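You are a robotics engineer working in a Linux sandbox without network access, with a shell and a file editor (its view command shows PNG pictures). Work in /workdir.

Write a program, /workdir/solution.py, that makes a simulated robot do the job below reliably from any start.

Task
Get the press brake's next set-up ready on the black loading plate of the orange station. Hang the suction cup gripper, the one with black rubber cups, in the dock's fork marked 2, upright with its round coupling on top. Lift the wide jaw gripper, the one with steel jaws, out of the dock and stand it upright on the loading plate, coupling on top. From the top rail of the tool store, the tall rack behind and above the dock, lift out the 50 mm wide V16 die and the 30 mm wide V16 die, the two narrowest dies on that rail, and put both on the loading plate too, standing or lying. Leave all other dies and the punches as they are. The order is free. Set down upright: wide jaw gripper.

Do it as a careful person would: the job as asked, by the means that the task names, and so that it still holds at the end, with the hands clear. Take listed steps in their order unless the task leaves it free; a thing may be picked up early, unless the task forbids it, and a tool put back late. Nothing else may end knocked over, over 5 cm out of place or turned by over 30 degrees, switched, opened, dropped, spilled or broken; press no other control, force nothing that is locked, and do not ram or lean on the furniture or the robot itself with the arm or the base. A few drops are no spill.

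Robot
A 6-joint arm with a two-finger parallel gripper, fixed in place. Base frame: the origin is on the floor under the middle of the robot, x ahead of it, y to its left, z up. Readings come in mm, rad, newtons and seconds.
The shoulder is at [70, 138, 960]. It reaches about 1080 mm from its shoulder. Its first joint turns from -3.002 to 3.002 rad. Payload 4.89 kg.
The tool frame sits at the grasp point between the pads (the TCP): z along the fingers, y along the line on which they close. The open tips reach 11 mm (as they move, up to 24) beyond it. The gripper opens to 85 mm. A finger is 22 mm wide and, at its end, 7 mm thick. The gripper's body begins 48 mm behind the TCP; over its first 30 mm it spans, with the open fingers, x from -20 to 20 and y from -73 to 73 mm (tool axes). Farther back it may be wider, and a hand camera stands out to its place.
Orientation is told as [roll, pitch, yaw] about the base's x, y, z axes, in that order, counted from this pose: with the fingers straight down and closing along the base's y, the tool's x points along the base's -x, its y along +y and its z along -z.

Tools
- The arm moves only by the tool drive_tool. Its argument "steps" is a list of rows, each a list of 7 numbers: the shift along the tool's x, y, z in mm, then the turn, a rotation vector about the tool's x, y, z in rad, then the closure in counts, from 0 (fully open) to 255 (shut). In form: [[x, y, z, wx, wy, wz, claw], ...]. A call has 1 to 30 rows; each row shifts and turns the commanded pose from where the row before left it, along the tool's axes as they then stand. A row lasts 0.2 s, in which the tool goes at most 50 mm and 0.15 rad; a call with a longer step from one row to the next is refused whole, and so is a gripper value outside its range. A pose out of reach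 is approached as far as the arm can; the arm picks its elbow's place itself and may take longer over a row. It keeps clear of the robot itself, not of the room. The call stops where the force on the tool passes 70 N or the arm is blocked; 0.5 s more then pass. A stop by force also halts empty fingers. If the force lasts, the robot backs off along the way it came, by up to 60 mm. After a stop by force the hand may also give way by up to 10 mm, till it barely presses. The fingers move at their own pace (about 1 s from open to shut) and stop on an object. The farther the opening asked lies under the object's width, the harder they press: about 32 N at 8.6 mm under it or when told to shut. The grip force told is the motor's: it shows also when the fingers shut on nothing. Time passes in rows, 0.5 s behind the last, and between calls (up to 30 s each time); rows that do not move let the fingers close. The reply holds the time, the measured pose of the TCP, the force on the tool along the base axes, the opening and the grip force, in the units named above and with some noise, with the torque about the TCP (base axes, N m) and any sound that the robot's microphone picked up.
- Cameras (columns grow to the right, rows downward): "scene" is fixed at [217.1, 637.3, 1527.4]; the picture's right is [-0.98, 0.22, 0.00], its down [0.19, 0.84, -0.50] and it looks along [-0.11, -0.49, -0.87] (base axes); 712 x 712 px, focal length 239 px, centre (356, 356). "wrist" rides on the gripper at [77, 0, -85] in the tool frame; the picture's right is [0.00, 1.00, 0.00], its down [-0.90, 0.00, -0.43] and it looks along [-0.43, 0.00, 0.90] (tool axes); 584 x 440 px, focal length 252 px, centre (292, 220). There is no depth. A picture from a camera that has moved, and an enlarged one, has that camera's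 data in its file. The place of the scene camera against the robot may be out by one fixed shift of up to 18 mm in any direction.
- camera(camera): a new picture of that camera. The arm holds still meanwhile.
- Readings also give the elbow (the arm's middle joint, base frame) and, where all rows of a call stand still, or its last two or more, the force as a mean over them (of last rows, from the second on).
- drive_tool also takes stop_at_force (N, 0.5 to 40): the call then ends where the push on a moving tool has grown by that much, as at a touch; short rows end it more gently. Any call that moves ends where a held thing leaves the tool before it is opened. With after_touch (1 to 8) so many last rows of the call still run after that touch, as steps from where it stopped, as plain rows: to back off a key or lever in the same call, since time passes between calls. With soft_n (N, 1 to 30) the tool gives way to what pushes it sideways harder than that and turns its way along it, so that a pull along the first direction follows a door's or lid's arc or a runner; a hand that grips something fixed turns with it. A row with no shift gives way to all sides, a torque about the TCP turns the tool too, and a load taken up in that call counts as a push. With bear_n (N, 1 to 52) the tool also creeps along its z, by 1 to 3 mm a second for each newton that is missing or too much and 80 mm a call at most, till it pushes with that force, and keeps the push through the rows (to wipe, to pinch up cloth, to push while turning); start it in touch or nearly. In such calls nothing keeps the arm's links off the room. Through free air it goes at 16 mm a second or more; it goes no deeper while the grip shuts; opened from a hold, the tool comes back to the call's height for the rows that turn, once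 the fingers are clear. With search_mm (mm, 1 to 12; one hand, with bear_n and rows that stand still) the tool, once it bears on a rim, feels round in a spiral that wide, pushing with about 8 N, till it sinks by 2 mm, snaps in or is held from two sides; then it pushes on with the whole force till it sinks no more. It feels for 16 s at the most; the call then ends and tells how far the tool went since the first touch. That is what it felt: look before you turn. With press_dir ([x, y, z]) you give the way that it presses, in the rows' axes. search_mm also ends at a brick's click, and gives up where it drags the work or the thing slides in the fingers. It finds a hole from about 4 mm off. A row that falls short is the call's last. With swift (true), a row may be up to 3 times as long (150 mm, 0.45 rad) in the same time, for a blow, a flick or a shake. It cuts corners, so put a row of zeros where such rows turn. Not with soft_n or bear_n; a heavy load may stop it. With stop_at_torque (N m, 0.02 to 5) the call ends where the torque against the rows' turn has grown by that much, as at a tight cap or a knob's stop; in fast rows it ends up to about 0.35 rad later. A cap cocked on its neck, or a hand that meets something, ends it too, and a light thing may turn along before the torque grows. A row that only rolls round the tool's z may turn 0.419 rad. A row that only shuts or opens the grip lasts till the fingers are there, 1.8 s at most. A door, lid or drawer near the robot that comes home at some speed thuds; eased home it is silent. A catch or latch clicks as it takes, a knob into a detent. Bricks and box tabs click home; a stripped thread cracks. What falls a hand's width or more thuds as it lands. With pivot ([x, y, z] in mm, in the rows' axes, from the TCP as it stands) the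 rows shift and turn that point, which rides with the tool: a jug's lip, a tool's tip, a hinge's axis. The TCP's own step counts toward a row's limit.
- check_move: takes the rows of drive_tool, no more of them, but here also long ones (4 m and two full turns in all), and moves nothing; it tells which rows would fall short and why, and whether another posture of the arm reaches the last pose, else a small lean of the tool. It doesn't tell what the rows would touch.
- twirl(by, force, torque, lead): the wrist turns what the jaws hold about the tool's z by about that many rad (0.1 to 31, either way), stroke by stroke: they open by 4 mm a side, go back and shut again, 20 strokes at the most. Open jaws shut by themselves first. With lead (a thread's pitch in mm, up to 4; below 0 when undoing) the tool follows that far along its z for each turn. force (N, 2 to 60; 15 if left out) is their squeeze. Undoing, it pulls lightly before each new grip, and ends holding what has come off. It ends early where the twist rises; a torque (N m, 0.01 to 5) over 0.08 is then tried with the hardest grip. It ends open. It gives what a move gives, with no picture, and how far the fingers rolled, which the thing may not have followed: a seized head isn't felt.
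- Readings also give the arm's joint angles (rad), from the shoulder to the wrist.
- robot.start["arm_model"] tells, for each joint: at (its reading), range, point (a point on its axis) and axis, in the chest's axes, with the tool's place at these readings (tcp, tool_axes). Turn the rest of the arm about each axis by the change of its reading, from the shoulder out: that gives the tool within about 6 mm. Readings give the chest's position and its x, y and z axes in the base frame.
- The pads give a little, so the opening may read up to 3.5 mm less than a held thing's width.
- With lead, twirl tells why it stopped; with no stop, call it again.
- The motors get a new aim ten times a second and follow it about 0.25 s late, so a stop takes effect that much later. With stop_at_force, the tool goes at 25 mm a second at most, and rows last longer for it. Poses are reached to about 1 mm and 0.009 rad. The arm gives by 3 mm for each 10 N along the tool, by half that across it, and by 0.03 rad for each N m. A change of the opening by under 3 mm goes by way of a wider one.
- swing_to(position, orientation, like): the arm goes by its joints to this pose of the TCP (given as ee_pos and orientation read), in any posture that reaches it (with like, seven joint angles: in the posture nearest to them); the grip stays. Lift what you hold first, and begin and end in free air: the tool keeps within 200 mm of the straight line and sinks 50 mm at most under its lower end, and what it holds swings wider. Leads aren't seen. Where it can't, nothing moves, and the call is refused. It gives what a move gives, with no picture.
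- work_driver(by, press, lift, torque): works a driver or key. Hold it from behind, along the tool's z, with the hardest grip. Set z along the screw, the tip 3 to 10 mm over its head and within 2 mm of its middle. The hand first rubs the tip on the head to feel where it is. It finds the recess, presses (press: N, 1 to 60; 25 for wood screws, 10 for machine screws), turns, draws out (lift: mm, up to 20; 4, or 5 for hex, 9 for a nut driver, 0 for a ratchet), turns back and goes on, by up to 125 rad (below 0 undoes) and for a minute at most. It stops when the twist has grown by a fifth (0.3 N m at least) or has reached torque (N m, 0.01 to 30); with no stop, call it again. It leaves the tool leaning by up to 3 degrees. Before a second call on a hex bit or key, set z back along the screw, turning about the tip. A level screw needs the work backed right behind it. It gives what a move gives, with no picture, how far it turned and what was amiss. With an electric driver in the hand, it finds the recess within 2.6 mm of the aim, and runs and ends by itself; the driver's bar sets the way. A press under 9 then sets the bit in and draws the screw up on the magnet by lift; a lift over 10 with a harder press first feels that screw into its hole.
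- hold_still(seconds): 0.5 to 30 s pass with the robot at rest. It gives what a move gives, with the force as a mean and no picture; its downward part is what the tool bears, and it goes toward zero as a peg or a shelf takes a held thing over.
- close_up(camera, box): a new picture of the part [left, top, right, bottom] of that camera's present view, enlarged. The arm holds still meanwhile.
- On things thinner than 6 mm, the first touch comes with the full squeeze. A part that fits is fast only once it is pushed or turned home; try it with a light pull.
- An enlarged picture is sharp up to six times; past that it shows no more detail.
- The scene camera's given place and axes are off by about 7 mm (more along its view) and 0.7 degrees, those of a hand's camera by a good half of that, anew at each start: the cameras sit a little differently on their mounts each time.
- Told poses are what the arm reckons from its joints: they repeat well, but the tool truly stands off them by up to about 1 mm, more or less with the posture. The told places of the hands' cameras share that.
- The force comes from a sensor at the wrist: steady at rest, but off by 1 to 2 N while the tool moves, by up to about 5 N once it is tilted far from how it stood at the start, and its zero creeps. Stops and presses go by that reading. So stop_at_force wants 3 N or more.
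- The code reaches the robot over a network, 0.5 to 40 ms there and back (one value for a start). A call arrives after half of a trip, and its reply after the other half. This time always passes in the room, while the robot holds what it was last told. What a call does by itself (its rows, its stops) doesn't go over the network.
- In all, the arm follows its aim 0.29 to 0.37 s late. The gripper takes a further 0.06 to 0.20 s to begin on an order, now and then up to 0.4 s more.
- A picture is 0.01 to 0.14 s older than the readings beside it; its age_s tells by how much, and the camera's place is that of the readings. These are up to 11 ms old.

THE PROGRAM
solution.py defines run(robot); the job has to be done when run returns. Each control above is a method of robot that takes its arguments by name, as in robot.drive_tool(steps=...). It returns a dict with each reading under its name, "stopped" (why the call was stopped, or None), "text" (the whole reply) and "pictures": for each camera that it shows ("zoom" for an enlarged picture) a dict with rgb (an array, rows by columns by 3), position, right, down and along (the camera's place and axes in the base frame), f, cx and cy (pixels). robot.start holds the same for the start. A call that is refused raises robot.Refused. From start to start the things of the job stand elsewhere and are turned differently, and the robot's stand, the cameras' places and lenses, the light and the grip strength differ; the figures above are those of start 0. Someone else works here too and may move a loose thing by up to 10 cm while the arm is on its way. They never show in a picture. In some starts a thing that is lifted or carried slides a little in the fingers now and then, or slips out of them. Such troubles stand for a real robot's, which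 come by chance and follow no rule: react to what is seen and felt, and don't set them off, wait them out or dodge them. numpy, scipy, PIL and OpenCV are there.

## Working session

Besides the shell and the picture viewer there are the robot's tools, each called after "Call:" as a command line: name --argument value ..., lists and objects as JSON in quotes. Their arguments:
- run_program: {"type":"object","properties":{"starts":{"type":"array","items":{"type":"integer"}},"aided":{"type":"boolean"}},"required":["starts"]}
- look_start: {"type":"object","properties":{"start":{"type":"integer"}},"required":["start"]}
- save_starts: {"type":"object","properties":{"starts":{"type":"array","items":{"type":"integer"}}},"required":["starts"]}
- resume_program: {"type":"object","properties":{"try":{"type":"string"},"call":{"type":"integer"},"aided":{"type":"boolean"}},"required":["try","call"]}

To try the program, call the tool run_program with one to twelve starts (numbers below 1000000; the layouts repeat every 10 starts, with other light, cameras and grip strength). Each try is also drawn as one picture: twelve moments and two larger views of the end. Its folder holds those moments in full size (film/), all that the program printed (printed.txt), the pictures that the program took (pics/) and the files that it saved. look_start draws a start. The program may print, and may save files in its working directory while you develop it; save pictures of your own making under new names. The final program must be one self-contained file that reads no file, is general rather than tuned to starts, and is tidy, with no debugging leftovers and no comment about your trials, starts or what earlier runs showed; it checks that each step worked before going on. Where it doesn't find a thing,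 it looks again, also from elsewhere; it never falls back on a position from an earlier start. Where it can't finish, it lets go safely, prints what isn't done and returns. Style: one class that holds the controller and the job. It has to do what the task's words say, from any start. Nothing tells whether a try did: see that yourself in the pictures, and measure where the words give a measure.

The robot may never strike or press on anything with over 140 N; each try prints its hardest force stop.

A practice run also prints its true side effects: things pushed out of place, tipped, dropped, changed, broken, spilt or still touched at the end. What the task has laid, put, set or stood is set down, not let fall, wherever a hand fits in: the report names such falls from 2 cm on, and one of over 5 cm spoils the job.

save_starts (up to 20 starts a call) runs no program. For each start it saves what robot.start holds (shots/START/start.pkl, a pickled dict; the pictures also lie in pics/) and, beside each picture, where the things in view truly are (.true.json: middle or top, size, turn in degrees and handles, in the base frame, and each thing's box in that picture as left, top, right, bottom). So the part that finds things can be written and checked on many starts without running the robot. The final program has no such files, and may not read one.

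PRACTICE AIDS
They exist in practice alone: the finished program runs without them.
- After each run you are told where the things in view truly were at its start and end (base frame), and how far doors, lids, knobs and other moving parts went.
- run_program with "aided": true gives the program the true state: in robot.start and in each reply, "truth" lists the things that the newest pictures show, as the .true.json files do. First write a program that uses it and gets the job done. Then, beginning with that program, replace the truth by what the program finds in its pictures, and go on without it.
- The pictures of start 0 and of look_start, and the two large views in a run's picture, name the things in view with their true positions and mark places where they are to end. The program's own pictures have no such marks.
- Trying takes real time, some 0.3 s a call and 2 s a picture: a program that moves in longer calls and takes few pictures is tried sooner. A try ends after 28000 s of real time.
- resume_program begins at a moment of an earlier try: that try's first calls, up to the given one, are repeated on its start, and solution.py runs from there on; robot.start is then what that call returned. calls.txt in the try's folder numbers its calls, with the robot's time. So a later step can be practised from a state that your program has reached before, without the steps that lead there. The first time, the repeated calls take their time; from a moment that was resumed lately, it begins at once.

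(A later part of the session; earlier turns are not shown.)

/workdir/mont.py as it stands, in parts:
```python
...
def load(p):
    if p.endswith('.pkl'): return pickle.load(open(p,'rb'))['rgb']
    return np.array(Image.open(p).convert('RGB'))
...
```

```bash
cd /workdir; sed -n 322,712p dev/core.py
```

```text
                weights = (sector & (radius >= inner) & (radius <= outer)).astype(np.float32)
                results.append(cv2.filter2D(source, -1, weights / weights.sum()))
        light, dark = np.min(ring, 0), np.max(ground, 0)
        score = (light - dark) / (np.mean(ring, 0) + 20)
        found = []
        for row, column in np.argwhere((score > contrast) & (score == ndimage.maximum_filter(score, int(10 / pitch)))):
            spot = np.array([column, row], float)
            for _ in range(3):
                patch = cv2.getRectSubPix(white, radius.shape, tuple(spot))
                cover = np.clip(2 * (patch - dark[row, column]) / (light - dark)[row, column] - 0.5, 0, 1)
                cover = np.where(radius < 4.5, 1, cover) * (radius < 9)
                spot += np.array(ndimage.center_of_mass(cover))[::-1] - radius.shape[0] // 2
            found.append(places[0, 0] + pitch * np.array([*spot, 0]))
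        return np.reshape(found, (-1, 3))

    def match_screws(self, found):
        """Lay the plate's screw pattern over the places found: its turn, its shift and the matched pairs, or None."""
        if len(found) < 11:
            return None
        best = (0, None, None)
        for angle in np.radians(np.arange(0, 360, 1.5)):
            shifts = (found[:, None] - SCREWS @ self.turn(Z, angle).T).reshape(-1, 3)
            votes = cKDTree(shifts).query_ball_point(shifts, 6.0, return_length=True)
            if votes.max() > best[0]:
                best = (votes.max(), angle, shifts[votes.argmax()])
        _, angle, shift = best
        for _ in range(3):
            distance, screws = cKDTree(SCREWS @ self.turn(Z, angle).T + shift).query(found)
            near = distance < 7
            seen, known = found[near], SCREWS[screws[near]]
            spread = (known - known.mean(0)).T @ (seen - seen.mean(0))
            angle = np.arctan2(spread[0, 1] - spread[1, 0], spread[0, 0] + spread[1, 1])
            shift = seen.mean(0) - self.turn(Z, angle) @ known.mean(0)
        return (angle, shift, seen, known) if len(seen) >= 11 else None

    def adopt_plate(self, view, middle, half):
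        """Search a picture for the plate and, if it is there, move the cell's frame onto it."""
        match = self.match_screws(self.find_screws(view, middle, half, 1.0, 0.15))
        if match:
            self.origin = self.origin + self.axes @ match[1]
            self.axes = self.axes @ self.turn(Z, match[0])
        return match is not None

    def search_station(self, view):
        """Enlarge the orange parts of a picture that lie within reach, till one shows the plate."""
        red, green, blue = cv2.blur(view["rgb"], (3, 3)).astype(float).transpose(2, 0, 1)
        pixels = np.argwhere((red > 60) & (red > 1.4 * green) & (red > 1.8 * blue))[::3, ::-1] + 0.5
        places = self.on_level(view, pixels, PLATE_Z)
        places = places[np.linalg.norm(self.origin + places @ self.axes.T - SHOULDER, axis=1) < 1150]
        for _ in range(3):
            if len(places) < 20:
                break
            crowds = cKDTree(places).query_ball_point(places[::len(places) // 200 + 1], 170)
            middle = places[max(crowds, key=len)].mean(0)
            rim = middle + 400 * np.array([self.turn(Z, angle) @ X for angle in np.arange(12) * np.pi / 6])
            if self.adopt_plate(view, middle, 450) or self.adopt_plate(self.close_up(view, self.project(view, rim)), middle, 450):
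                return True
            places = places[np.linalg.norm(places - middle, axis=1) > 200]
        return False

    def find_label(self, view):
        """Where the picture shows the digit 2 on the dock, or None."""
        pitch = 0.25
        image, places = self.flatten(view, LABEL, 50, pitch)
        digit = np.zeros((177, 145), np.uint8)
        strokes = np.round(DIGIT_TWO / pitch + [72, 88]).astype(np.int32)
        cv2.polylines(digit, [strokes], False, 255, int(5.6 / pitch), cv2.LINE_AA)
        _, score, _, corner = cv2.minMaxLoc(cv2.matchTemplate(image.min(2), digit.astype(np.float32), cv2.TM_CCOEFF_NORMED))
        return places[corner[1] + 88, corner[0] + 72] if score > 0.75 else None

    def circle_score(self, view, middle, half, radius, pitch):
        """For each place on a level plane: how much of a circle round it runs along edges."""
        margin = int(radius / pitch) + 3
        image, places = self.flatten(view, middle, np.asarray(half) + (margin + 1e-6) * pitch, pitch)
        smooth = cv2.GaussianBlur(np.log(image.mean(2) + 12), (0, 0), 1.0)
        gx, gy = cv2.Sobel(smooth, -1, 1, 0) / 8, cv2.Sobel(smooth, -1, 0, 1) / 8
        slope = np.hypot(gx, gy) + 1e-6
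        weight = np.minimum(slope / 0.03, 1) / slope ** 2
        distance, bearing = self.polar(radius, pitch)
        ring = np.exp(-((distance - radius) / pitch) ** 2 / 2)
        ring /= ring.sum()
        score = (cv2.filter2D((gx * gx - gy * gy) * weight, -1, ring * np.cos(2 * bearing))
                 + cv2.filter2D(2 * gx * gy * weight, -1, ring * np.sin(2 * bearing)))
        return score[margin:-margin, margin:-margin], places[margin:-margin, margin:-margin]

    def find_coupling(self, views, middle, half, rises=(0.0,), pitch=0.5):
        """The place of an upright gripper's coupling near middle, at one of these rises above it, or None."""
        best, place = 0.0, None
        for rise in rises:
            total = 0
            for view in views:
                boss, _ = self.circle_score(view, middle + (rise + BOSS_HEIGHT) * Z, half, BOSS_RADIUS, pitch)
                flange, places = self.circle_score(view, middle + rise * Z, half, FLANGE_RADIUS, pitch)
                total = total + (flange + boss) / (2 * len(views))
            if total.max() > best:
                best, place = total.max(), places[np.unravel_index(total.argmax(), total.shape)]
        self.note("coupling", best, place)
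        return place if best > 0.4 else None

    def find_dies(self, view):
        """The left and right x of each die on the top rail, by its bright face."""
        middle = np.array([np.mean(DIE_SECTION), DIE_FACE_Y, DIE_TOP_Z])
        bands = []
        for drop in (22, 90):
            image, places = self.flatten(view, middle - drop * Z, (np.ptp(DIE_SECTION) / 2, 8), 0.25, (X, Z))
            profile = np.median(image.mean(2), axis=0)
            lit = profile > np.maximum(0.5 * ndimage.maximum_filter1d(profile, 41), 0.25 * profile.max())
            spans = [places[0, run[0], 0] for run in ndimage.find_objects(ndimage.label(lit)[0])]
            bands.append(np.array([(span[0], span[-1]) for span in spans if len(span) > 30]).reshape(-1, 2))
        dies = [(upper + lower) / 2 + [-DIE_BEVEL, DIE_BEVEL] for upper in bands[0] for lower in bands[1]
                if abs(upper[0] - lower[0]) < 2.5 and (abs(upper[1] - lower[1]) < 2.5 or min(np.ptp(upper), np.ptp(lower)) > 60)]
        self.note("dies", np.round(dies, 1).tolist())
        return dies

    def find_lying_die(self, view, width):
        """The middle and the heading (degrees) of a die that lies on the plate as a bright bar, or None."""
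        pitch = 1.5
        image, places = self.flatten(view, PLATE_MIDDLE + DIE_THICKNESS * Z, PLATE_HALF - 3, pitch)
        tone = (46 * np.log(image.min(2) + 1)).astype(np.uint8)
        bright = cv2.threshold(tone, 0, 1, cv2.THRESH_OTSU)[1].astype(np.float32)
        distance, bearing = self.polar(DIE_LENGTH / 2 + 12, pitch)
        best, found = 0.0, None
        for heading in range(0, 180, 2):
            beyond = np.maximum(np.abs(distance * np.cos(bearing - np.radians(heading))) - DIE_LENGTH / 2,
                                np.abs(distance * np.sin(bearing - np.radians(heading))) - width / 2)
            bar, rim = beyond < -1, (beyond > 1) & (beyond < 8)
            score = cv2.filter2D(bright, -1, bar / bar.sum() - rim / rim.sum(), borderType=cv2.BORDER_CONSTANT)
            if score.max() > best:
                best, found = score.max(), (places[np.unravel_index(score.argmax(), score.shape)], heading)
        self.note("lying", width, best, found)
        return found if best > 0.79 else None

    def search(self, target, half, sides, find):
        """Look down at a place from one side after the other. Returns what find makes of a picture, or None."""
        self.rise(CLEAR_Z)
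        for heading, lean in sides:
            if self.view_from(target, 300, self.tool_down(heading, lean)):
                found = find(self.look_at(target, half))
                if found is not None:
                    return found
        return None

    def note(self, *what):
        pass

    # ---------------------------------------------------------------- surveying the cell

    def locate_station(self):
        """Find the plate roughly: in the scene picture, else by looking round with the wrist camera."""
        if self.search_station(self.make_view(self.robot.start["pictures"]["scene"], "scene")):
            return
        self.rise(1230)
        joints = self.arm_joints(*self.aim)
        for roll in (0.0, 1.3, 2.6, -1.3, -2.6):
            self.move(*self.arm_pose(np.append(joints[:5], roll)), sweep=True)
            if self.search_station(self.look()):
                return
        if not self.search_station(self.look("scene")):
            raise RuntimeError("the loading plate was not found")

    def calibrate(self):
        """Fit the cell's pose and the wrist camera's mount to all landmarks seen so far."""
        origin, axes = self.origin, self.axes

        def misfit(guess):
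            self.mount, self.origin, self.axes = guess[:6], origin + guess[6:9], axes @ self.turn(Z, guess[9])
            parts = [guess[:3] / 0.007, guess[3:6] / 4, self.origin[2:]]
            for view, pixels, points, tolerance in self.sightings:
                scale = np.linalg.norm(points - self.camera_pose(view)[0], axis=1, keepdims=True) / view["f"]
                parts.append(((self.project(view, points) - pixels) * scale / tolerance).ravel())
            return np.concatenate(parts)

        fit = least_squares(misfit, np.append(self.mount, np.zeros(4)), loss="soft_l1", x_scale="jac")
        typical = np.median(np.abs(misfit(fit.x)))
        self.note("calibrated", typical, self.mount * [1e3, 1e3, 1e3, 1, 1, 1], self.origin, np.degrees(np.arctan2(self.axes[1, 0], self.axes[0, 0])))
        if typical > 3:
            raise RuntimeError("the pictures of the cell do not agree")

    def survey_plate(self):
        """Measure the plate and the wrist camera's mount from several sides."""
        self.rise(1150)
        for heading in (200, 270, 130):
            if (self.view_from(PLATE_MIDDLE, 480, self.tool_down(heading))
                    and self.adopt_plate(self.look_at(PLATE_MIDDLE, (230, 230, 0)), PLATE_MIDDLE, 280)):
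                break
        else:
            raise RuntimeError("the loading plate was not found from above")
        for heading, lean in ((120, -12), (180, 0), (280, 20), (240, -25), (320, 0), (90, 10), (200, -20)):
            if not self.view_from(PLATE_MIDDLE, 370, self.tool_down(heading, lean)):
                continue
            view = self.look_at(PLATE_MIDDLE, (135, 135, 0))
            match = self.match_screws(self.find_screws(view, PLATE_MIDDLE, 165, 0.5, 0.4))
            if match and abs(match[0]) < 0.1:
                self.sightings.append((view, self.project(view, match[2]), match[3], 0.3))
            if len(self.sightings) == 4:
                break
        if len(self.sightings) < 3:
            raise RuntimeError("too few of the plate's screws were seen")
        self.calibrate()

    def survey_dock(self):
        """Find the fork marked 2 and check that it is free."""
        self.rise(CLEAR_Z)
        labels = []
        for heading, lean in ((90, 0), (180, -22), (135, -10), (45, 0), (170, -35), (150, -35)):
            if not self.view_from(LABEL + 45 * Y, 290, self.tool_down(heading, lean)):
                continue
            view = self.look_at(LABEL + 45 * Y, (55, 95, 10))
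            place = self.find_label(view)
            if place is not None:
                labels.append((view, self.project(view, [place]), LABEL[None], 0.4))
            if len(labels) == 2:
                break
        else:
            raise RuntimeError("the fork marked 2 was not found")
        self.sightings += labels
        self.calibrate()
        view, pixels = labels[-1][:2]
        self.seat = self.on_level(view, pixels, LABEL[2])[0] + LABEL_TO_SEAT
        self.note("seat", self.seat, [self.on_level(v, p, LABEL[2])[0] for v, p, _, _ in labels])
        if self.find_coupling([view], self.seat, 20) is not None:
            raise RuntimeError("the fork marked 2 is taken")
        for self.dock_lean in (0.0, -6.0, 6.0, -12.0, 12.0):
            if all(self.reaches(self.seat - 10 * Y + rise * Z, self.tool_down(180, self.dock_lean)) for rise in (0, 100, 260)):
                return
        raise RuntimeError("the fork marked 2 is out of reach")

    # ---------------------------------------------------------------- the grippers

    def search_standing(self):
        """The coupling of a gripper that stands on the plate, or None."""
        level = PLATE_MIDDLE + FLANGE_HEIGHT * Z
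        return self.search(level, (160, 160, 0), ((240, -10), (300, -10), (200, -5)),
                           lambda view: self.find_coupling([view], level, 140, pitch=0.8))

    def search_hanging(self, middle, half):
        """The coupling of a gripper that hangs in the dock near middle, or None."""
        return self.search(middle, (half + 45, 75, 0), ((160, -10), (110, -5), (180, -25)),
                           lambda view: self.find_coupling([view], middle, (half, 35)))

    def over_coupling(self, place, depth):
        """The TCP's position at which the shut fingertips are this deep under a flange's upper face."""
        return place + (self.tip_reach(FLANGE_WIDTH) + abs(self.tool[2, 0]) * FINGER_WIDTH / 2 - depth) * Z

    def grip_coupling(self, place, depth, opening):
        """Look at a coupling from just above it, and grip its flange. Returns its place, or None."""
        self.set_opening(opening)
        for _ in range(3):
            self.move(place + 60 * Z)
            seen = self.find_coupling([self.look_at(place, (50, 50, 0))], place, 15)
            if seen is None:
                return None
            place, moved = seen, np.linalg.norm(seen - place)
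            if moved < 6:
                break
        self.move(place + 35 * Z)
        goal = self.over_coupling(place, depth)
        self.feel(goal, 6)
        if self.position[2] < goal[2] + 3 and self.grip(FLANGE_WIDTH):
            return place
        self.set_opening(opening)
        self.rise(place[2] + 60)
        return None

    def held_coupling(self):
        """The held flange's offset from the TCP, as the wrist camera shows it."""
        for _ in range(2):
            view = self.look_at(self.position - 4 * Z, (45, 45, 12))
            place = self.find_coupling([view], self.position, 12, np.arange(-16.0, 14.0))
            if place is not None:
                self.note("held offset", place - self.position)
                return place - self.position
            self.move(self.position + 30 * Z)
        raise RuntimeError("the gripper in the hand was not seen")

    def set_down(self, position):
        """Lower the held gripper till it touches twice at one height, which is expected with the TCP at this position."""
        height = self.position[2] if self.feel(position + 4 * Z, 5) else np.inf
        for _ in range(4):
            if not self.feel(position - 8 * Z, 5, step=1.0):
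                raise RuntimeError("the held gripper found no support")
            height, sunk = self.position[2], height - self.position[2]
            if sunk < 1.5:
                break
        self.note("set down", self.position - position)
        if height > position[2] + 18:
            raise RuntimeError("the held gripper met something on its way down")

    def lift_from_plate(self, heading, lean, height):
        """Grip the gripper that stands on the plate and lift it by this height."""
        for _ in range(3):
            place = self.search_standing()
            if place is None:
                raise RuntimeError("no gripper was found standing on the plate")
            self.move(place + 65 * Z, self.tool_down(heading, lean), sweep=True)
            if self.grip_coupling(place, DEEP_GRIP, 85) is not None:
                beside_feeler = (place - FEELER_END > -30).all()
                self.feel(self.position + max(height, 60 * beside_feeler) * Z, 35)
                return
        raise RuntimeError("the gripper on the plate could not be gripped")

    def shift_in_fork(self, place, goal):
        """Move a hanging gripper along its fork, holding the flange by its rim above the prongs."""
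        self.move(place + 100 * Z, self.tool_down(180, self.dock_lean), sweep=True)
        place = self.grip_coupling(place, RIM_GRIP, 77)
        if place is None:
            raise RuntimeError("the hanging gripper could not be gripped")
        self.feel(self.over_coupling(place, RIM_GRIP) + 5 * Z, 35, step=2)
        self.feel(self.over_coupling(goal, RIM_GRIP) + 5 * Z, 10, step=2)
        self.set_down(self.over_coupling(goal, RIM_GRIP))
        self.set_opening(77)
        self.rise(goal[2] + 60)

    def put_in_fork(self):
        """Bring the held gripper low over the plate to fork 2, and hang it as far in as the fingers allow."""
        front, parked = self.seat + 95 * Y, self.seat + FINGER_ROOM * Y
        height = self.position[2]
        self.move([*PLATE_GATE[:2], height])
        self.move([*front[:2], height], self.tool_down(180, self.dock_lean), sweep=True)
        for _ in range(3):
            self.move(front + 20 * Z)
            offset = self.held_coupling()
            entry = front - 15 * Y + 6 * Z - offset
            self.move(entry)
            self.feel(parked + 6 * Z - offset, 8)
            if self.position[1] + offset[1] < parked[1] + 4:
                self.set_down(parked - offset)
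                self.set_opening(76)
                self.rise(parked[2] + 60)
                return parked
            self.feel(entry, 20)
        raise RuntimeError("the suction cup gripper did not go into the fork")

    def hang_suction_gripper(self):
        """Returns whether the suction cup gripper hangs in fork 2; if it does not, works on that."""
        place = self.search_hanging(self.seat, 15)
        if place is not None and np.linalg.norm(place - self.seat) < 5:
            return True
        if place is None:
            self.lift_from_plate(240, self.dock_lean, 25)
            place = self.put_in_fork()
        self.shift_in_fork(place, self.seat)
        return False

    def take_from_dock(self):
        """Draw the wide jaw gripper out of its fork and bring it to the plate's open side."""
        for fork in (1, 3, 4):
            place = self.search_hanging(self.seat + (2 - fork) * FORK_PITCH * X, 50)
            if place is not None:
                break
        else:
            raise RuntimeError("the wide jaw gripper was not found in the dock")
        parked = np.array([place[0], self.seat[1] + FINGER_ROOM, place[2]])
        self.shift_in_fork(place, parked)
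        place = self.grip_coupling(parked, DEEP_GRIP, 76)
        if place is None:
            raise RuntimeError("the wide jaw gripper could not be gripped")
        lifted = self.over_coupling(place, DEEP_GRIP) + 5 * Z
        self.feel(lifted, 35, step=2)
        if self.feel(lifted + 80 * Y, 10):
            raise RuntimeError("the wide jaw gripper did not come out of its fork")
        self.move(self.position + 40 * Y + 60 * Z)
        self.rise(PLATE_GATE[2] + 55)
        self.move(PLATE_GATE + 55 * Z, self.tool_down(270, self.dock_lean), sweep=True)

    def stand_wide_jaw_gripper(self):
        """Returns whether the wide jaw gripper stands on the loading area; if it does not, works on that."""
        place = self.search_standing()
        if place is not None and (np.abs(place[:2]) < LOADING_AREA_HALF - 20).all():
            return True
        if place is None:
            self.take_from_dock()
        else:
            self.lift_from_plate(270, 0, 60)
        self.move(GRIPPER_SPOT + 50 * Z)
        offset = self.held_coupling()
        self.move(GRIPPER_SPOT + 35 * Z - offset)
        self.set_down(GRIPPER_SPOT - offset)
        self.set_opening(85)
        self.move(self.position + 70 * Z, step=15)
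        return False

    # ---------------------------------------------------------------- the dies

    def go_to_rack_hub(self):
        self.move([-250, -660, 1250], self.tool_down(95), sweep=True)

    def survey_rail(self, widths):
        """Look at the top rail from before it. Returns the left and right x of its dies, with one of these widths among them."""
        for x in (-385, -420, -350):
            for slant in (0, 30, 40):
```

```bash
cd /workdir; cut -c1-200 runs/046_start66/log.txt | head -70
```

```text
   5.8 move/view_from                             [ -96.6  -44.4 1149.7] e [-0.2 -0.1 -0. ] F [-0.1 -0.4  0.1] T [ 0.06 -0.01  0.  ] w 85.1 0.1  
  pic 1 wrist 369
   9.8 move/view_from                             [  10.6   23.8 1061.5] e [-0.2 -0.4 -0.5] F [-0.6  0.1  0.2] T [-0.03 -0.1  -0.01] w 85.1 0.1  
  pic 2 wrist 448
  13.2 move/view_from                             [ -57.4   -0.4 1049.8] e [-0.5 -0.2 -0.6] F [-0.1  0.5  0.1] T [-0.07  0.01 -0.01] w 85.1 0.1  
  pic 3 wrist 647
  17.8 move/view_from                             [  53.2 -160.5 1006.5] e [-0.2 -0.4 -0.8] F [ 0.  -0.7  0.6] T [ 0.06 -0.01  0.  ] w 85.1 0.1  
  pic 4 wrist 607
  20.8 move/view_from                             [  88.3  -52.7 1049.8] e [ 0.4 -0.2 -0.6] F [-0.5  0.1 -0.6] T [ 0.   -0.07  0.  ] w 85.1 0.0  
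  pic 5 wrist 452
    calibrated 0.25 [-2.48 -2.5  -2.18  3.66  2.05 -3.77] [309.68 679.72  -0.16] 45.01
  29.3 move/view_from                             [-306.7 -690.8  978.1] e [-0.5  0.1 -0.2] F [-0.4  0.4 -0.3] T [-0.05 -0.05  0.01] w 85.1 0.0  
  pic 6 wrist 705
  33.5 move/view_from                             [-283.7 -738.6  983. ] e [-0.4  0.2 -0.1] F [-0.9  0.9 -0.8] T [-0.11 -0.07  0.02] w 85.1 0.1  
  pic 7 wrist 859
    calibrated 0.26 [-2.58 -2.39 -2.98  3.63  2.03 -3.79] [309.7 679.7  -0.1] 45.06
    seat [-306.11 -692.95  790.  ] [array([-306.14, -784.21,  800.  ]), array([-306.11, -784.45,  800.  ])]
    coupling 0.18 [-315.61 -701.45  790.  ]
  35.5 move/rise                                  [-285.3 -738.2 1050.2] e [-0.9  0.1  0.2] F [-0.8  0.6 -0.9] T [-0.07 -0.07  0.  ] w 85.1 0.0  
  37.8 move/view_from                             [-324.  -686.4  983.3] e [-0.4  0.4 -0.1] F [ 0.1  0.6 -0.2] T [-0.08  0.    0.02] w 85.1 0.1  
  pic 8 wrist 838
    coupling 0.24 [-307.61 -676.45  790.  ]
  40.8 move/view_from                             [-319.1 -659.1  981.1] e [-0.7  0.7  0.1] F [-0.1 -0.4  0.1] T [ 0.04 -0.01 -0.01] w 85.1 0.1  
  pic 9 wrist 774
    coupling 0.19 [-316.11 -706.95  790.  ]
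  44.3 move/view_from                             [-274.3 -693.3  981.7] e [-0.3 -0.2  0.1] F [-0.6  0.6 -0.8] T [-0.08 -0.04  0.03] w 85.1 0.0  
  pic 10 wrist 1107
    coupling 0.2 [-315.61 -712.95  790.  ]
  46.3 move/rise                                  [-274.7 -693.3 1050.1] e [-0.4  0.   0.1] F [-0.4  0.6 -0.7] T [-0.08 -0.03  0.  ] w 85.1 0.1  
  51.8 move/view_from                             [  15.1  -16.1 1115.3] e [-0.8  0.  -0.1] F [-0.8  0.1 -0.4] T [-0.01 -0.1   0.01] w 85.1 0.0  
  pic 11 wrist 305
    coupling 0.89 [ 47.4  57.6 922. ]
  54.2 move/lift_from_plate                       [ 46.6  57.5 986.7] e [-0.8 -0.1 -0.3] F [-0.4  0.1  0.2] T [-0.   -0.04  0.01] w 85.1 0.1  
  55.5 rest/set_opening/grip_coupling             [ 46.6  57.4 986.8] e [-0.8 -0.2 -0.2] F [ 0.   0.7 -0.1] T [-0.09  0.01  0.  ] w 85.1 0.1  
  57.2 move/grip_coupling                         [ 46.9  57.4 981.9] e [-0.5 -0.2 -0.1] F [ 0.2 -0.1 -0.1] T [0.01 0.03 0.02] w 85.1 0.0  
  pic 12 wrist 586
    coupling 0.13 [ 32.4  43.1 922. ]
  59.1 move/rise                                  [  45.9   57.2 1050. ] e [-0.9 -0.2  0. ] F [-0.6 -0.1 -0.4] T [ 0.03 -0.06  0.  ] w 85.1 0.1  
  61.2 move/view_from                             [  15.8  -16.6 1115.1] e [-0.2 -0.5 -0.3] F [-0.1  0.4 -0.5] T [-0.06  0.03  0.01] w 85.1 0.0  
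  pic 13 wrist 305
    coupling 0.4 [-38.2 -25.6 922. ]
  64.4 move/view_from                             [  34.5  -16.1 1115.6] e [ 0.  -0.2  0.2] F [-0.6 -0.4  0.4] T [ 0.06 -0.08  0.03] w 85.1 0.0  
  pic 14 wrist 306
    coupling 0.27 [-106.2  119.2  922. ]
  68.8 move/view_from                             [  -8.1  -12.6 1112.9] e [ 0.  -0.3 -0.1] F [-0.3  0.4 -0.3] T [-0.05 -0.04  0.01] w 85.1 0.2  
  pic 15 wrist 328
    coupling 0.35 [-50.2 -16.8 922. ]
  70.2 rest/recover/complete                      [  -8.1  -12.6 1112.9] e [ 0.  -0.3 -0.1] F [-0.1  0.3 -0.5] T [-0.04 -0.01 -0.01] w 85.1 0.1  
  71.5 rest/set_opening/recover                   [  -8.1  -12.6 1112.9] e [ 0.  -0.3 -0.1] F [-0.1  0.4 -0.2] T [-0.05 -0.01  0.  ] w 85.1 0.0  
  77.2 move/view_from                             [-324.3 -686.2  983.8] e [-0.7  0.6  0.4] F [ 0.1  0.1 -0.5] T [0.01 0.04 0.  ] w 85.1 0.0  
  pic 16 wrist 838
    coupling 0.26 [-318.11 -693.45  790.  ]
  80.2 move/view_from                             [-319.  -659.7  981.8] e [-0.6  0.1  0.8] F [ 0.1 -0.4 -0.2] T [ 0.04 -0.    0.01] w 85.1 0.0  
  pic 17 wrist 780
    coupling 0.18 [-317.11 -676.95  790.  ]
  83.7 move/view_from                             [-275.1 -693.6  981.6] e [-1.2 -0.4  0. ] F [-1.3  0.3 -0.5] T [-0.04 -0.14  0.01] w 85.1 0.1  
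  pic 18 wrist 1107
    coupling 0.19 [-317.11 -712.45  790.  ]
  85.7 move/rise                                  [-275.7 -693.7 1050.5] e [-0.6 -0.1  0.5] F [-1.3  0.9 -0.7] T [-0.11 -0.14  0.04] w 85.1 0.1  
  91.2 move/view_from                             [  15.4  -15.7 1114.9] e [-0.5  0.4 -0.5] F [-0.3 -0.1 -0.7] T [ 0.01 -0.04  0.02] w 85.1 0.0  
  pic 19 wrist 304
    coupling 0.37 [-38.2 -25.6 922. ]
  94.4 move/view_from                             [  34.   -16.1 1115. ] e [-0.5 -0.1 -0.4] F [-0.1 -0.1  0.2] T [ 0.01 -0.01  0.02] w 85.1 0.0  
  pic 20 wrist 304
    coupling 0.29 [103.4   4.8 922. ]
  98.8 move/view_from                             [  -8.   -11.8 1113.1] e [0.1 0.5 0.1] F [-0.6  0.1  0.1] T [-0.   -0.08  0.01] w 85.1 0.1  
  pic 21 wrist 328
    coupling 0.36 [-51.  -16.8 922. ]
 100.2 rest/recover/complete                      [  -8.   -11.8 1113. ] e [ 0.1  0.5 -0. ] F [-0.3  0.1 -0.2] T [-0.01 -0.02  0.01] w 85.1 0.2  
 101.5 rest/set_opening/recover                   [  -8.   -11.8 1113. ] e [ 0.1  0.5 -0. ] F [-0.1  0.1  0.3] T [-0.01 -0.03  0.  ] w 85.1 0.1  
```

View /workdir/runs/046_start66/film.png

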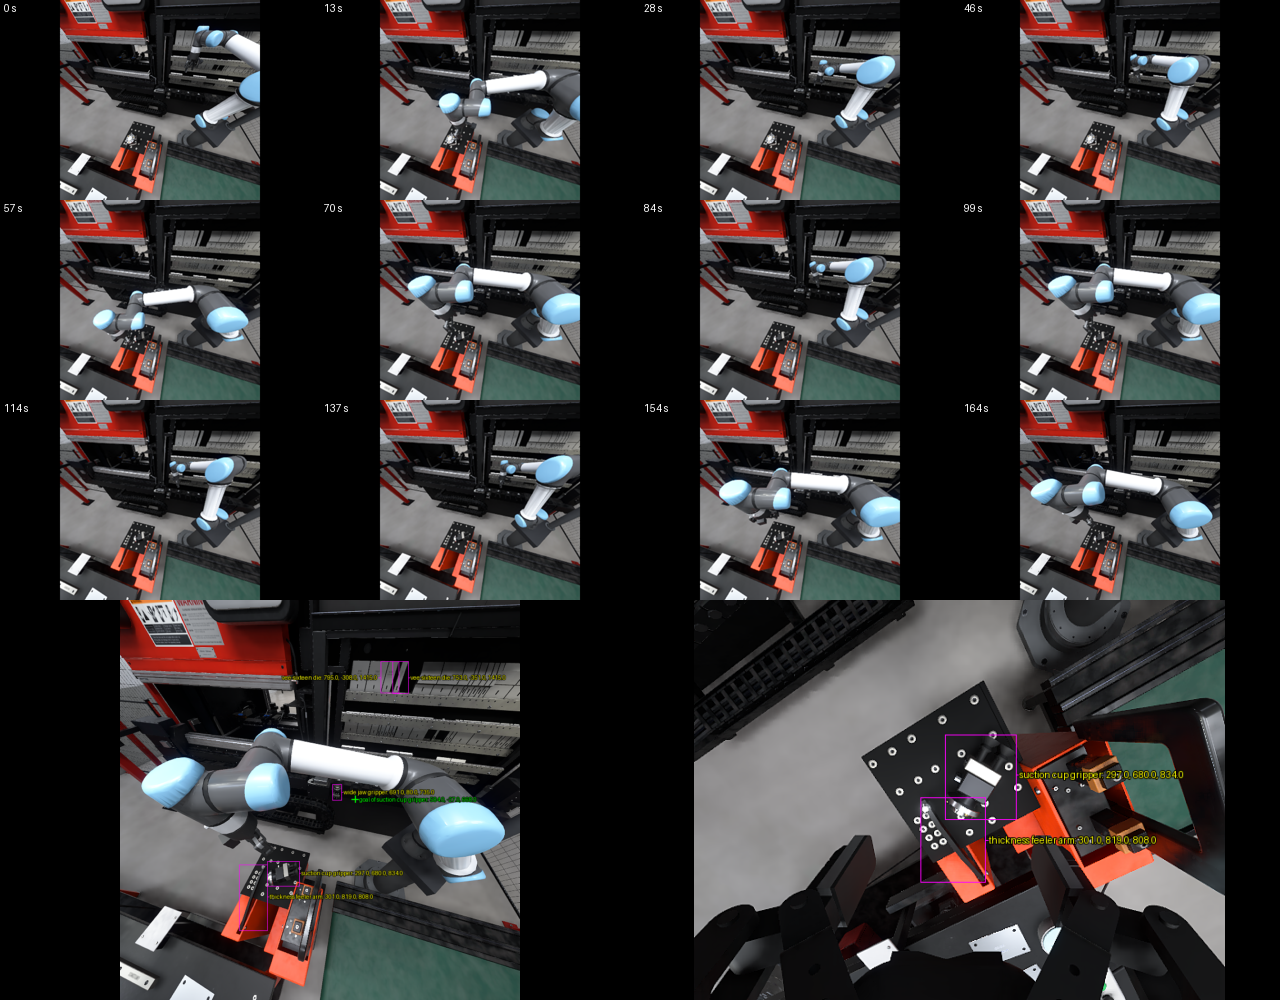

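```bash
cd /workdir; cat > v/m.py <<'E'
import sys,pickle,cv2,numpy as np
run=sys.argv[1]; ims=[]
for n in sys.argv[2:]:
    d=pickle.load(open(f'runs/{run}/v{int(n):03d}.pkl','rb')); im=d['rgb']
    s=500/im.shape[0]; im=cv2.resize(im,None,fx=s,fy=s); 
    im=np.ascontiguousarray(im); cv2.putText(im,n,(5,25),0,0.8,(255,255,0),2); ims.append(im)
cv2.imwrite('v/a.png',np.hstack(ims)[:,:,::-1])
E
python v/m.py 046_start66 5 11 12 13; ls runs/046_start66/film; head -30 runs/046_start66/calls.txt | cut -c1-150
```

```text
00_0s.png
01_13s.png
02_28s.png
03_46s.png
04_57s.png
05_70s.png
06_84s.png
07_99s.png
08_114s.png
09_137s.png
10_154s.png
11_164s.png
1 0.5 s check_move
2 5.8 s drive_tool
3 5.8 s close_up
4 6.1 s check_move
5 9.8 s drive_tool
6 9.8 s close_up
7 10.1 s check_move
8 13.2 s drive_tool
9 13.2 s close_up
10 13.5 s check_move
11 17.8 s drive_tool
12 17.8 s close_up
13 18.1 s check_move
14 20.8 s drive_tool
15 20.8 s close_up
16 21.1 s check_move
17 27.8 s drive_tool
18 29.3 s drive_tool
19 29.3 s close_up
20 29.4 s check_move
21 33.5 s drive_tool
22 33.5 s close_up
23 33.6 s check_move
24 33.6 s check_move
25 33.6 s check_move
26 35.5 s drive_tool
27 35.5 s check_move
28 37.8 s drive_tool
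29 37.9 s close_up
30 37.9 s check_move
```

View /workdir/v/a.png

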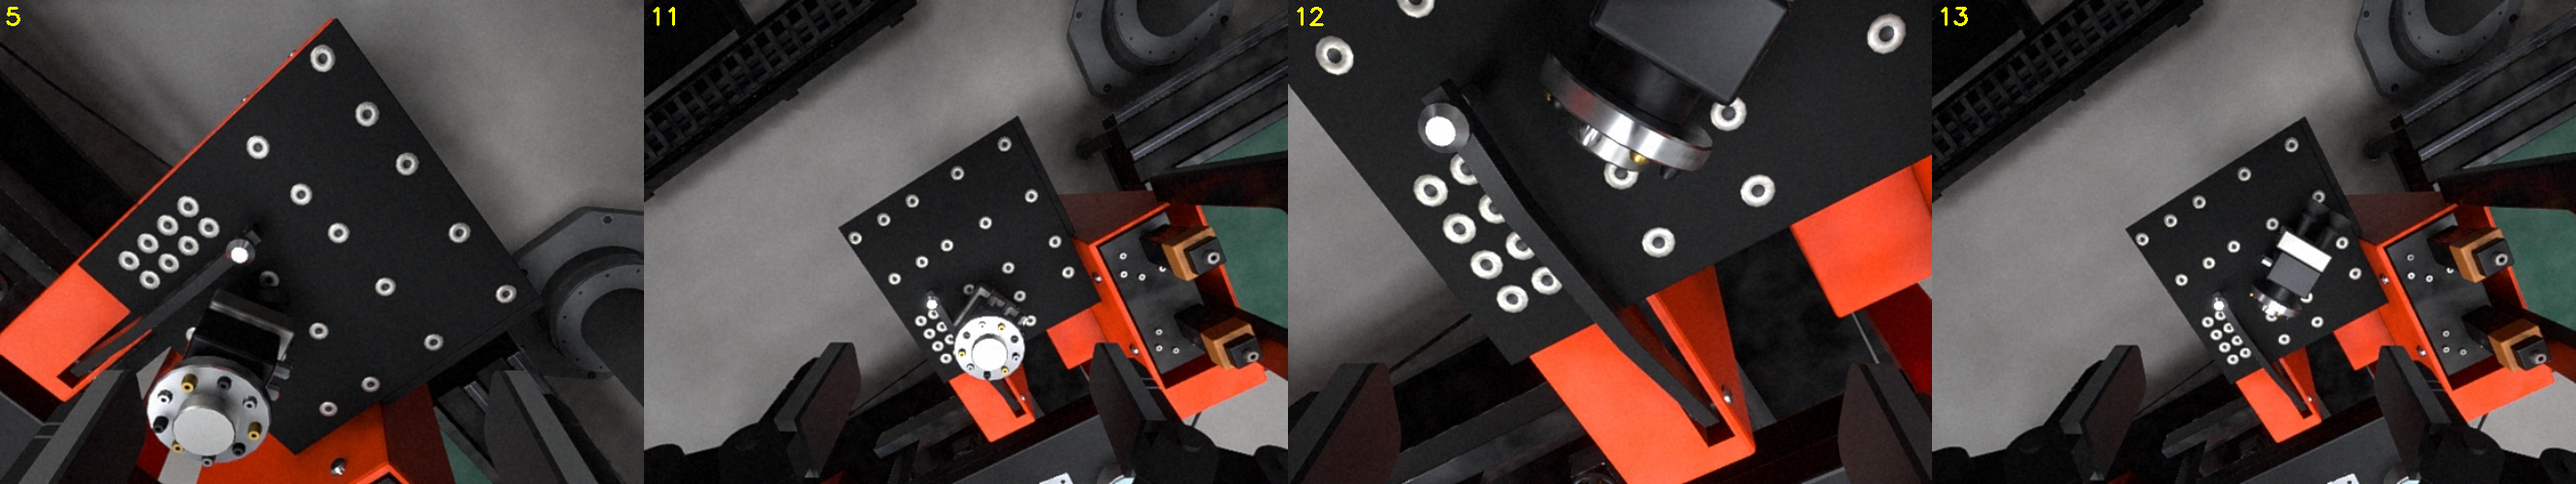

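```bash
cd /workdir; cat mkres.py; grep -n "51\.[0-9] s\|54\.[0-9] s\|52\.[0-9] s" runs/046_start66/calls.txt; cut -c1-200 runs/046_start69/log.txt | tail -40; python v/m.py 046_start69 11 12 13 14
```

```text
"""mkres.py RUN VNUM script : builds solution.py for a resume experiment"""
import sys,pickle,json,numpy as np
run,v,script=sys.argv[1:4]
d=pickle.load(open(f'runs/{run}/v{int(v):03d}.pkl','rb'))
L=json.load(open(f'runs/{run}/pics/000_wrist.json'))
tool=d['cell']@d['tool']; tcp=d['origin']+d['cell']@d['tcp']
state=dict(origin=d['origin'].tolist(),axes=d['cell'].tolist(),mount=d['mount'].tolist(),f=L['f'],cx=L['cx'],cy=L['cy'])
src=open('dev/core.py').read()+open('dev/tail.py').read()+f'''
STATE={state!r}
def resumed(robot,claw):
    j=Dev.__new__(Dev); j.robot=robot; j.reading=robot.start
    pic=robot.camera(camera='wrist')['pictures']['wrist']
    class R: pass
    r=R(); r.start=dict(robot.start,pictures=dict(wrist=pic))
    SetupJob.__init__(j,r); j.robot=robot
    j.origin,j.axes,j.mount=[np.array(STATE[k]) for k in ('origin','axes','mount')]
    j.claw=claw; j.seat=LABEL+LABEL_TO_SEAT
    return j
'''+open(script).read()+'''
def run(robot):
    try:
        experiment(robot)
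    except Exception:
        print(traceback.format_exc())
'''
open('solution.py','w').write(src)
38:38 51.8 s drive_tool
39:39 51.8 s close_up
40:40 54.2 s drive_tool
110:110 151.1 s drive_tool
111:111 151.2 s close_up
112:112 151.2 s check_move
113:113 154.3 s drive_tool
114:114 154.4 s close_up
115:115 154.4 s check_move
  pic 6 wrist 701
  31.6 move/view_from                             [-283.3 -737.5  982.2] e [ 0.   1.2 -0.2] F [-0.6  0.1 -0.3] T [-0.01 -0.06 -0.01] w 85.2 0.1  
  pic 7 wrist 854
    calibrated 0.21 [-6.73  3.83 -1.23  1.14  2.41 -1.89] [167.93 608.49   0.6 ] 45.09
    seat [-306.06 -692.68  790.  ] [array([-306.11, -783.66,  800.  ]), array([-306.06, -784.18,  800.  ])]
    coupling 0.17 [-316.56 -691.68  790.  ]
  33.7 move/rise                                  [-284.8 -736.5 1049.6] e [-0.2  0.5 -0.4] F [-0.3 -0.6 -0.8] T [ 0.07  0.01 -0.04] w 85.2 0.1  
  36.0 move/view_from                             [-323.1 -685.8  982.7] e [ 0.4  0.8 -0.1] F [ 0.1 -0.3 -0.6] T [0.06 0.03 0.  ] w 85.2 0.0  
  pic 8 wrist 832
    coupling 0.26 [-304.56 -683.68  790.  ]
  39.0 move/view_from                             [-317.9 -659.5  979.7] e [ 0.4  0.2 -0.8] F [-0.  -0.8 -0.2] T [ 0.12 -0.01  0.01] w 85.2 0.1  
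  pic 9 wrist 763
    coupling 0.17 [-318.06 -692.68  790.  ]
  42.6 move/view_from                             [-274.1 -692.6  980.7] e [-0.1  0.3 -0.3] F [-0.6 -0.3 -0.3] T [ 0.05 -0.04 -0.04] w 85.2 0.0  
  pic 10 wrist 1096
    coupling 0.18 [-296.56 -713.18  790.  ]
  44.5 move/rise                                  [-274.3 -691.5 1049.8] e [-0.2  1.1 -0.2] F [-0.6 -0.3 -1.1] T [ 0.05 -0.02 -0.04] w 85.2 0.0  
  50.5 move/view_from                             [  16.4  -15.2 1114.4] e [ 0.4  0.9 -0.4] F [ 0.7 -0.8  0.1] T [ 0.13  0.11 -0.04] w 85.2 0.1  
  pic 11 wrist 306
    coupling 0.88 [  7.4  74.4 922. ]
  52.9 move/lift_from_plate                       [  7.9  75.3 986.8] e [ 0.5  0.9 -0.2] F [ 1.  -0.9  0.7] T [0.12 0.13 0.01] w 85.2 0.0  
  54.1 rest/set_opening/grip_coupling             [  7.9  75.2 986.9] e [ 0.5  0.8 -0.1] F [ 0.9 -0.8  0.2] T [0.12 0.15 0.01] w 85.2 0.1  
  55.9 move/grip_coupling                         [  7.9  74.8 982. ] e [ 0.5  0.4 -0. ] F [ 0.3 -1.  -0.2] T [0.13 0.04 0.01] w 85.2 0.0  
  pic 12 wrist 576
    coupling 0.87 [  7.4  73.9 922. ]
  57.6 move/grip_coupling                         [  7.9  74.7 956.8] e [ 0.5  0.8 -0.2] F [ 0.1 -0.9  0.5] T [0.15 0.01 0.02] w 85.2 0.0  
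  60.1 feel/grip_coupling/lift_from_plate         [  7.9  74.6 916.2] e [ 0.5  0.7 -0.1] F [ 0.5 -0.4  0.4] T [0.06 0.08 0.02] w 85.2 0.1  
  62.0 rest/set_opening/grip                      [  7.9  74.6 916.4] e [0.5 0.7 0.1] F [-0.4 -0.6  1. ] T [0.13 0.06 0.01] w 67.6 34.4  
  64.6 feel/lift_from_plate/hang_suction_gripper  [  7.2  76.1 944.7] e [-0.8  1.5  3.3] F [-4.1  1.8  6.7] T [ 0.13  0.21 -0.02] w 34.0 34.7  
  67.9 move/put_in_fork                           [   6.6 -129.2  945.2] e [-0.4  0.8  0.5] F [0.6 2.6 1.6] T [ 0.45  0.2  -0.04] w 33.6 34.8  
  76.7 move/put_in_fork                           [-306.3 -597.2  944.8] e [-0.3  0.5  0.1] F [ 0.8 -0.8 -8.1] T [0.16 0.13 0.  ] w 32.8 34.4  
  79.4 move/put_in_fork                           [-306.1 -597.6  810.1] e [-0.   0.1  0.1] F [-0.1 -0.4 -7.6] T [ 0.08 -0.02  0.01] w 32.8 34.9  
  pic 13 wrist 550
    coupling 0.34 [-317.1  -595.08  794.1 ]
  81.6 move/held_coupling                         [-306.3 -597.2  840.1] e [-0.2  0.4  0. ] F [-0.1 -0.6 -8.6] T [ 0.1  -0.01 -0.01] w 32.8 34.9  
  pic 14 wrist 550
    coupling 0.37 [-312.32 -599.73  827.1 ]
  83.8 move/held_coupling                         [-306.1 -596.9  870.3] e [0.2 0.4 0.2] F [-0.1 -0.5 -8. ] T [ 0.1  -0.01 -0.01] w 32.8 34.8  
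  85.1 rest/recover/complete                      [-306.1 -596.9  870.2] e [0.2 0.4 0.1] F [-0.  -0.7 -8.2] T [ 0.13 -0.01  0.  ] w 32.8 34.9  
SLIP 115.0 [  -7. -308.  964.] stopped in row 30: the held thing left the tool; the commanded pose is now the measured one
```

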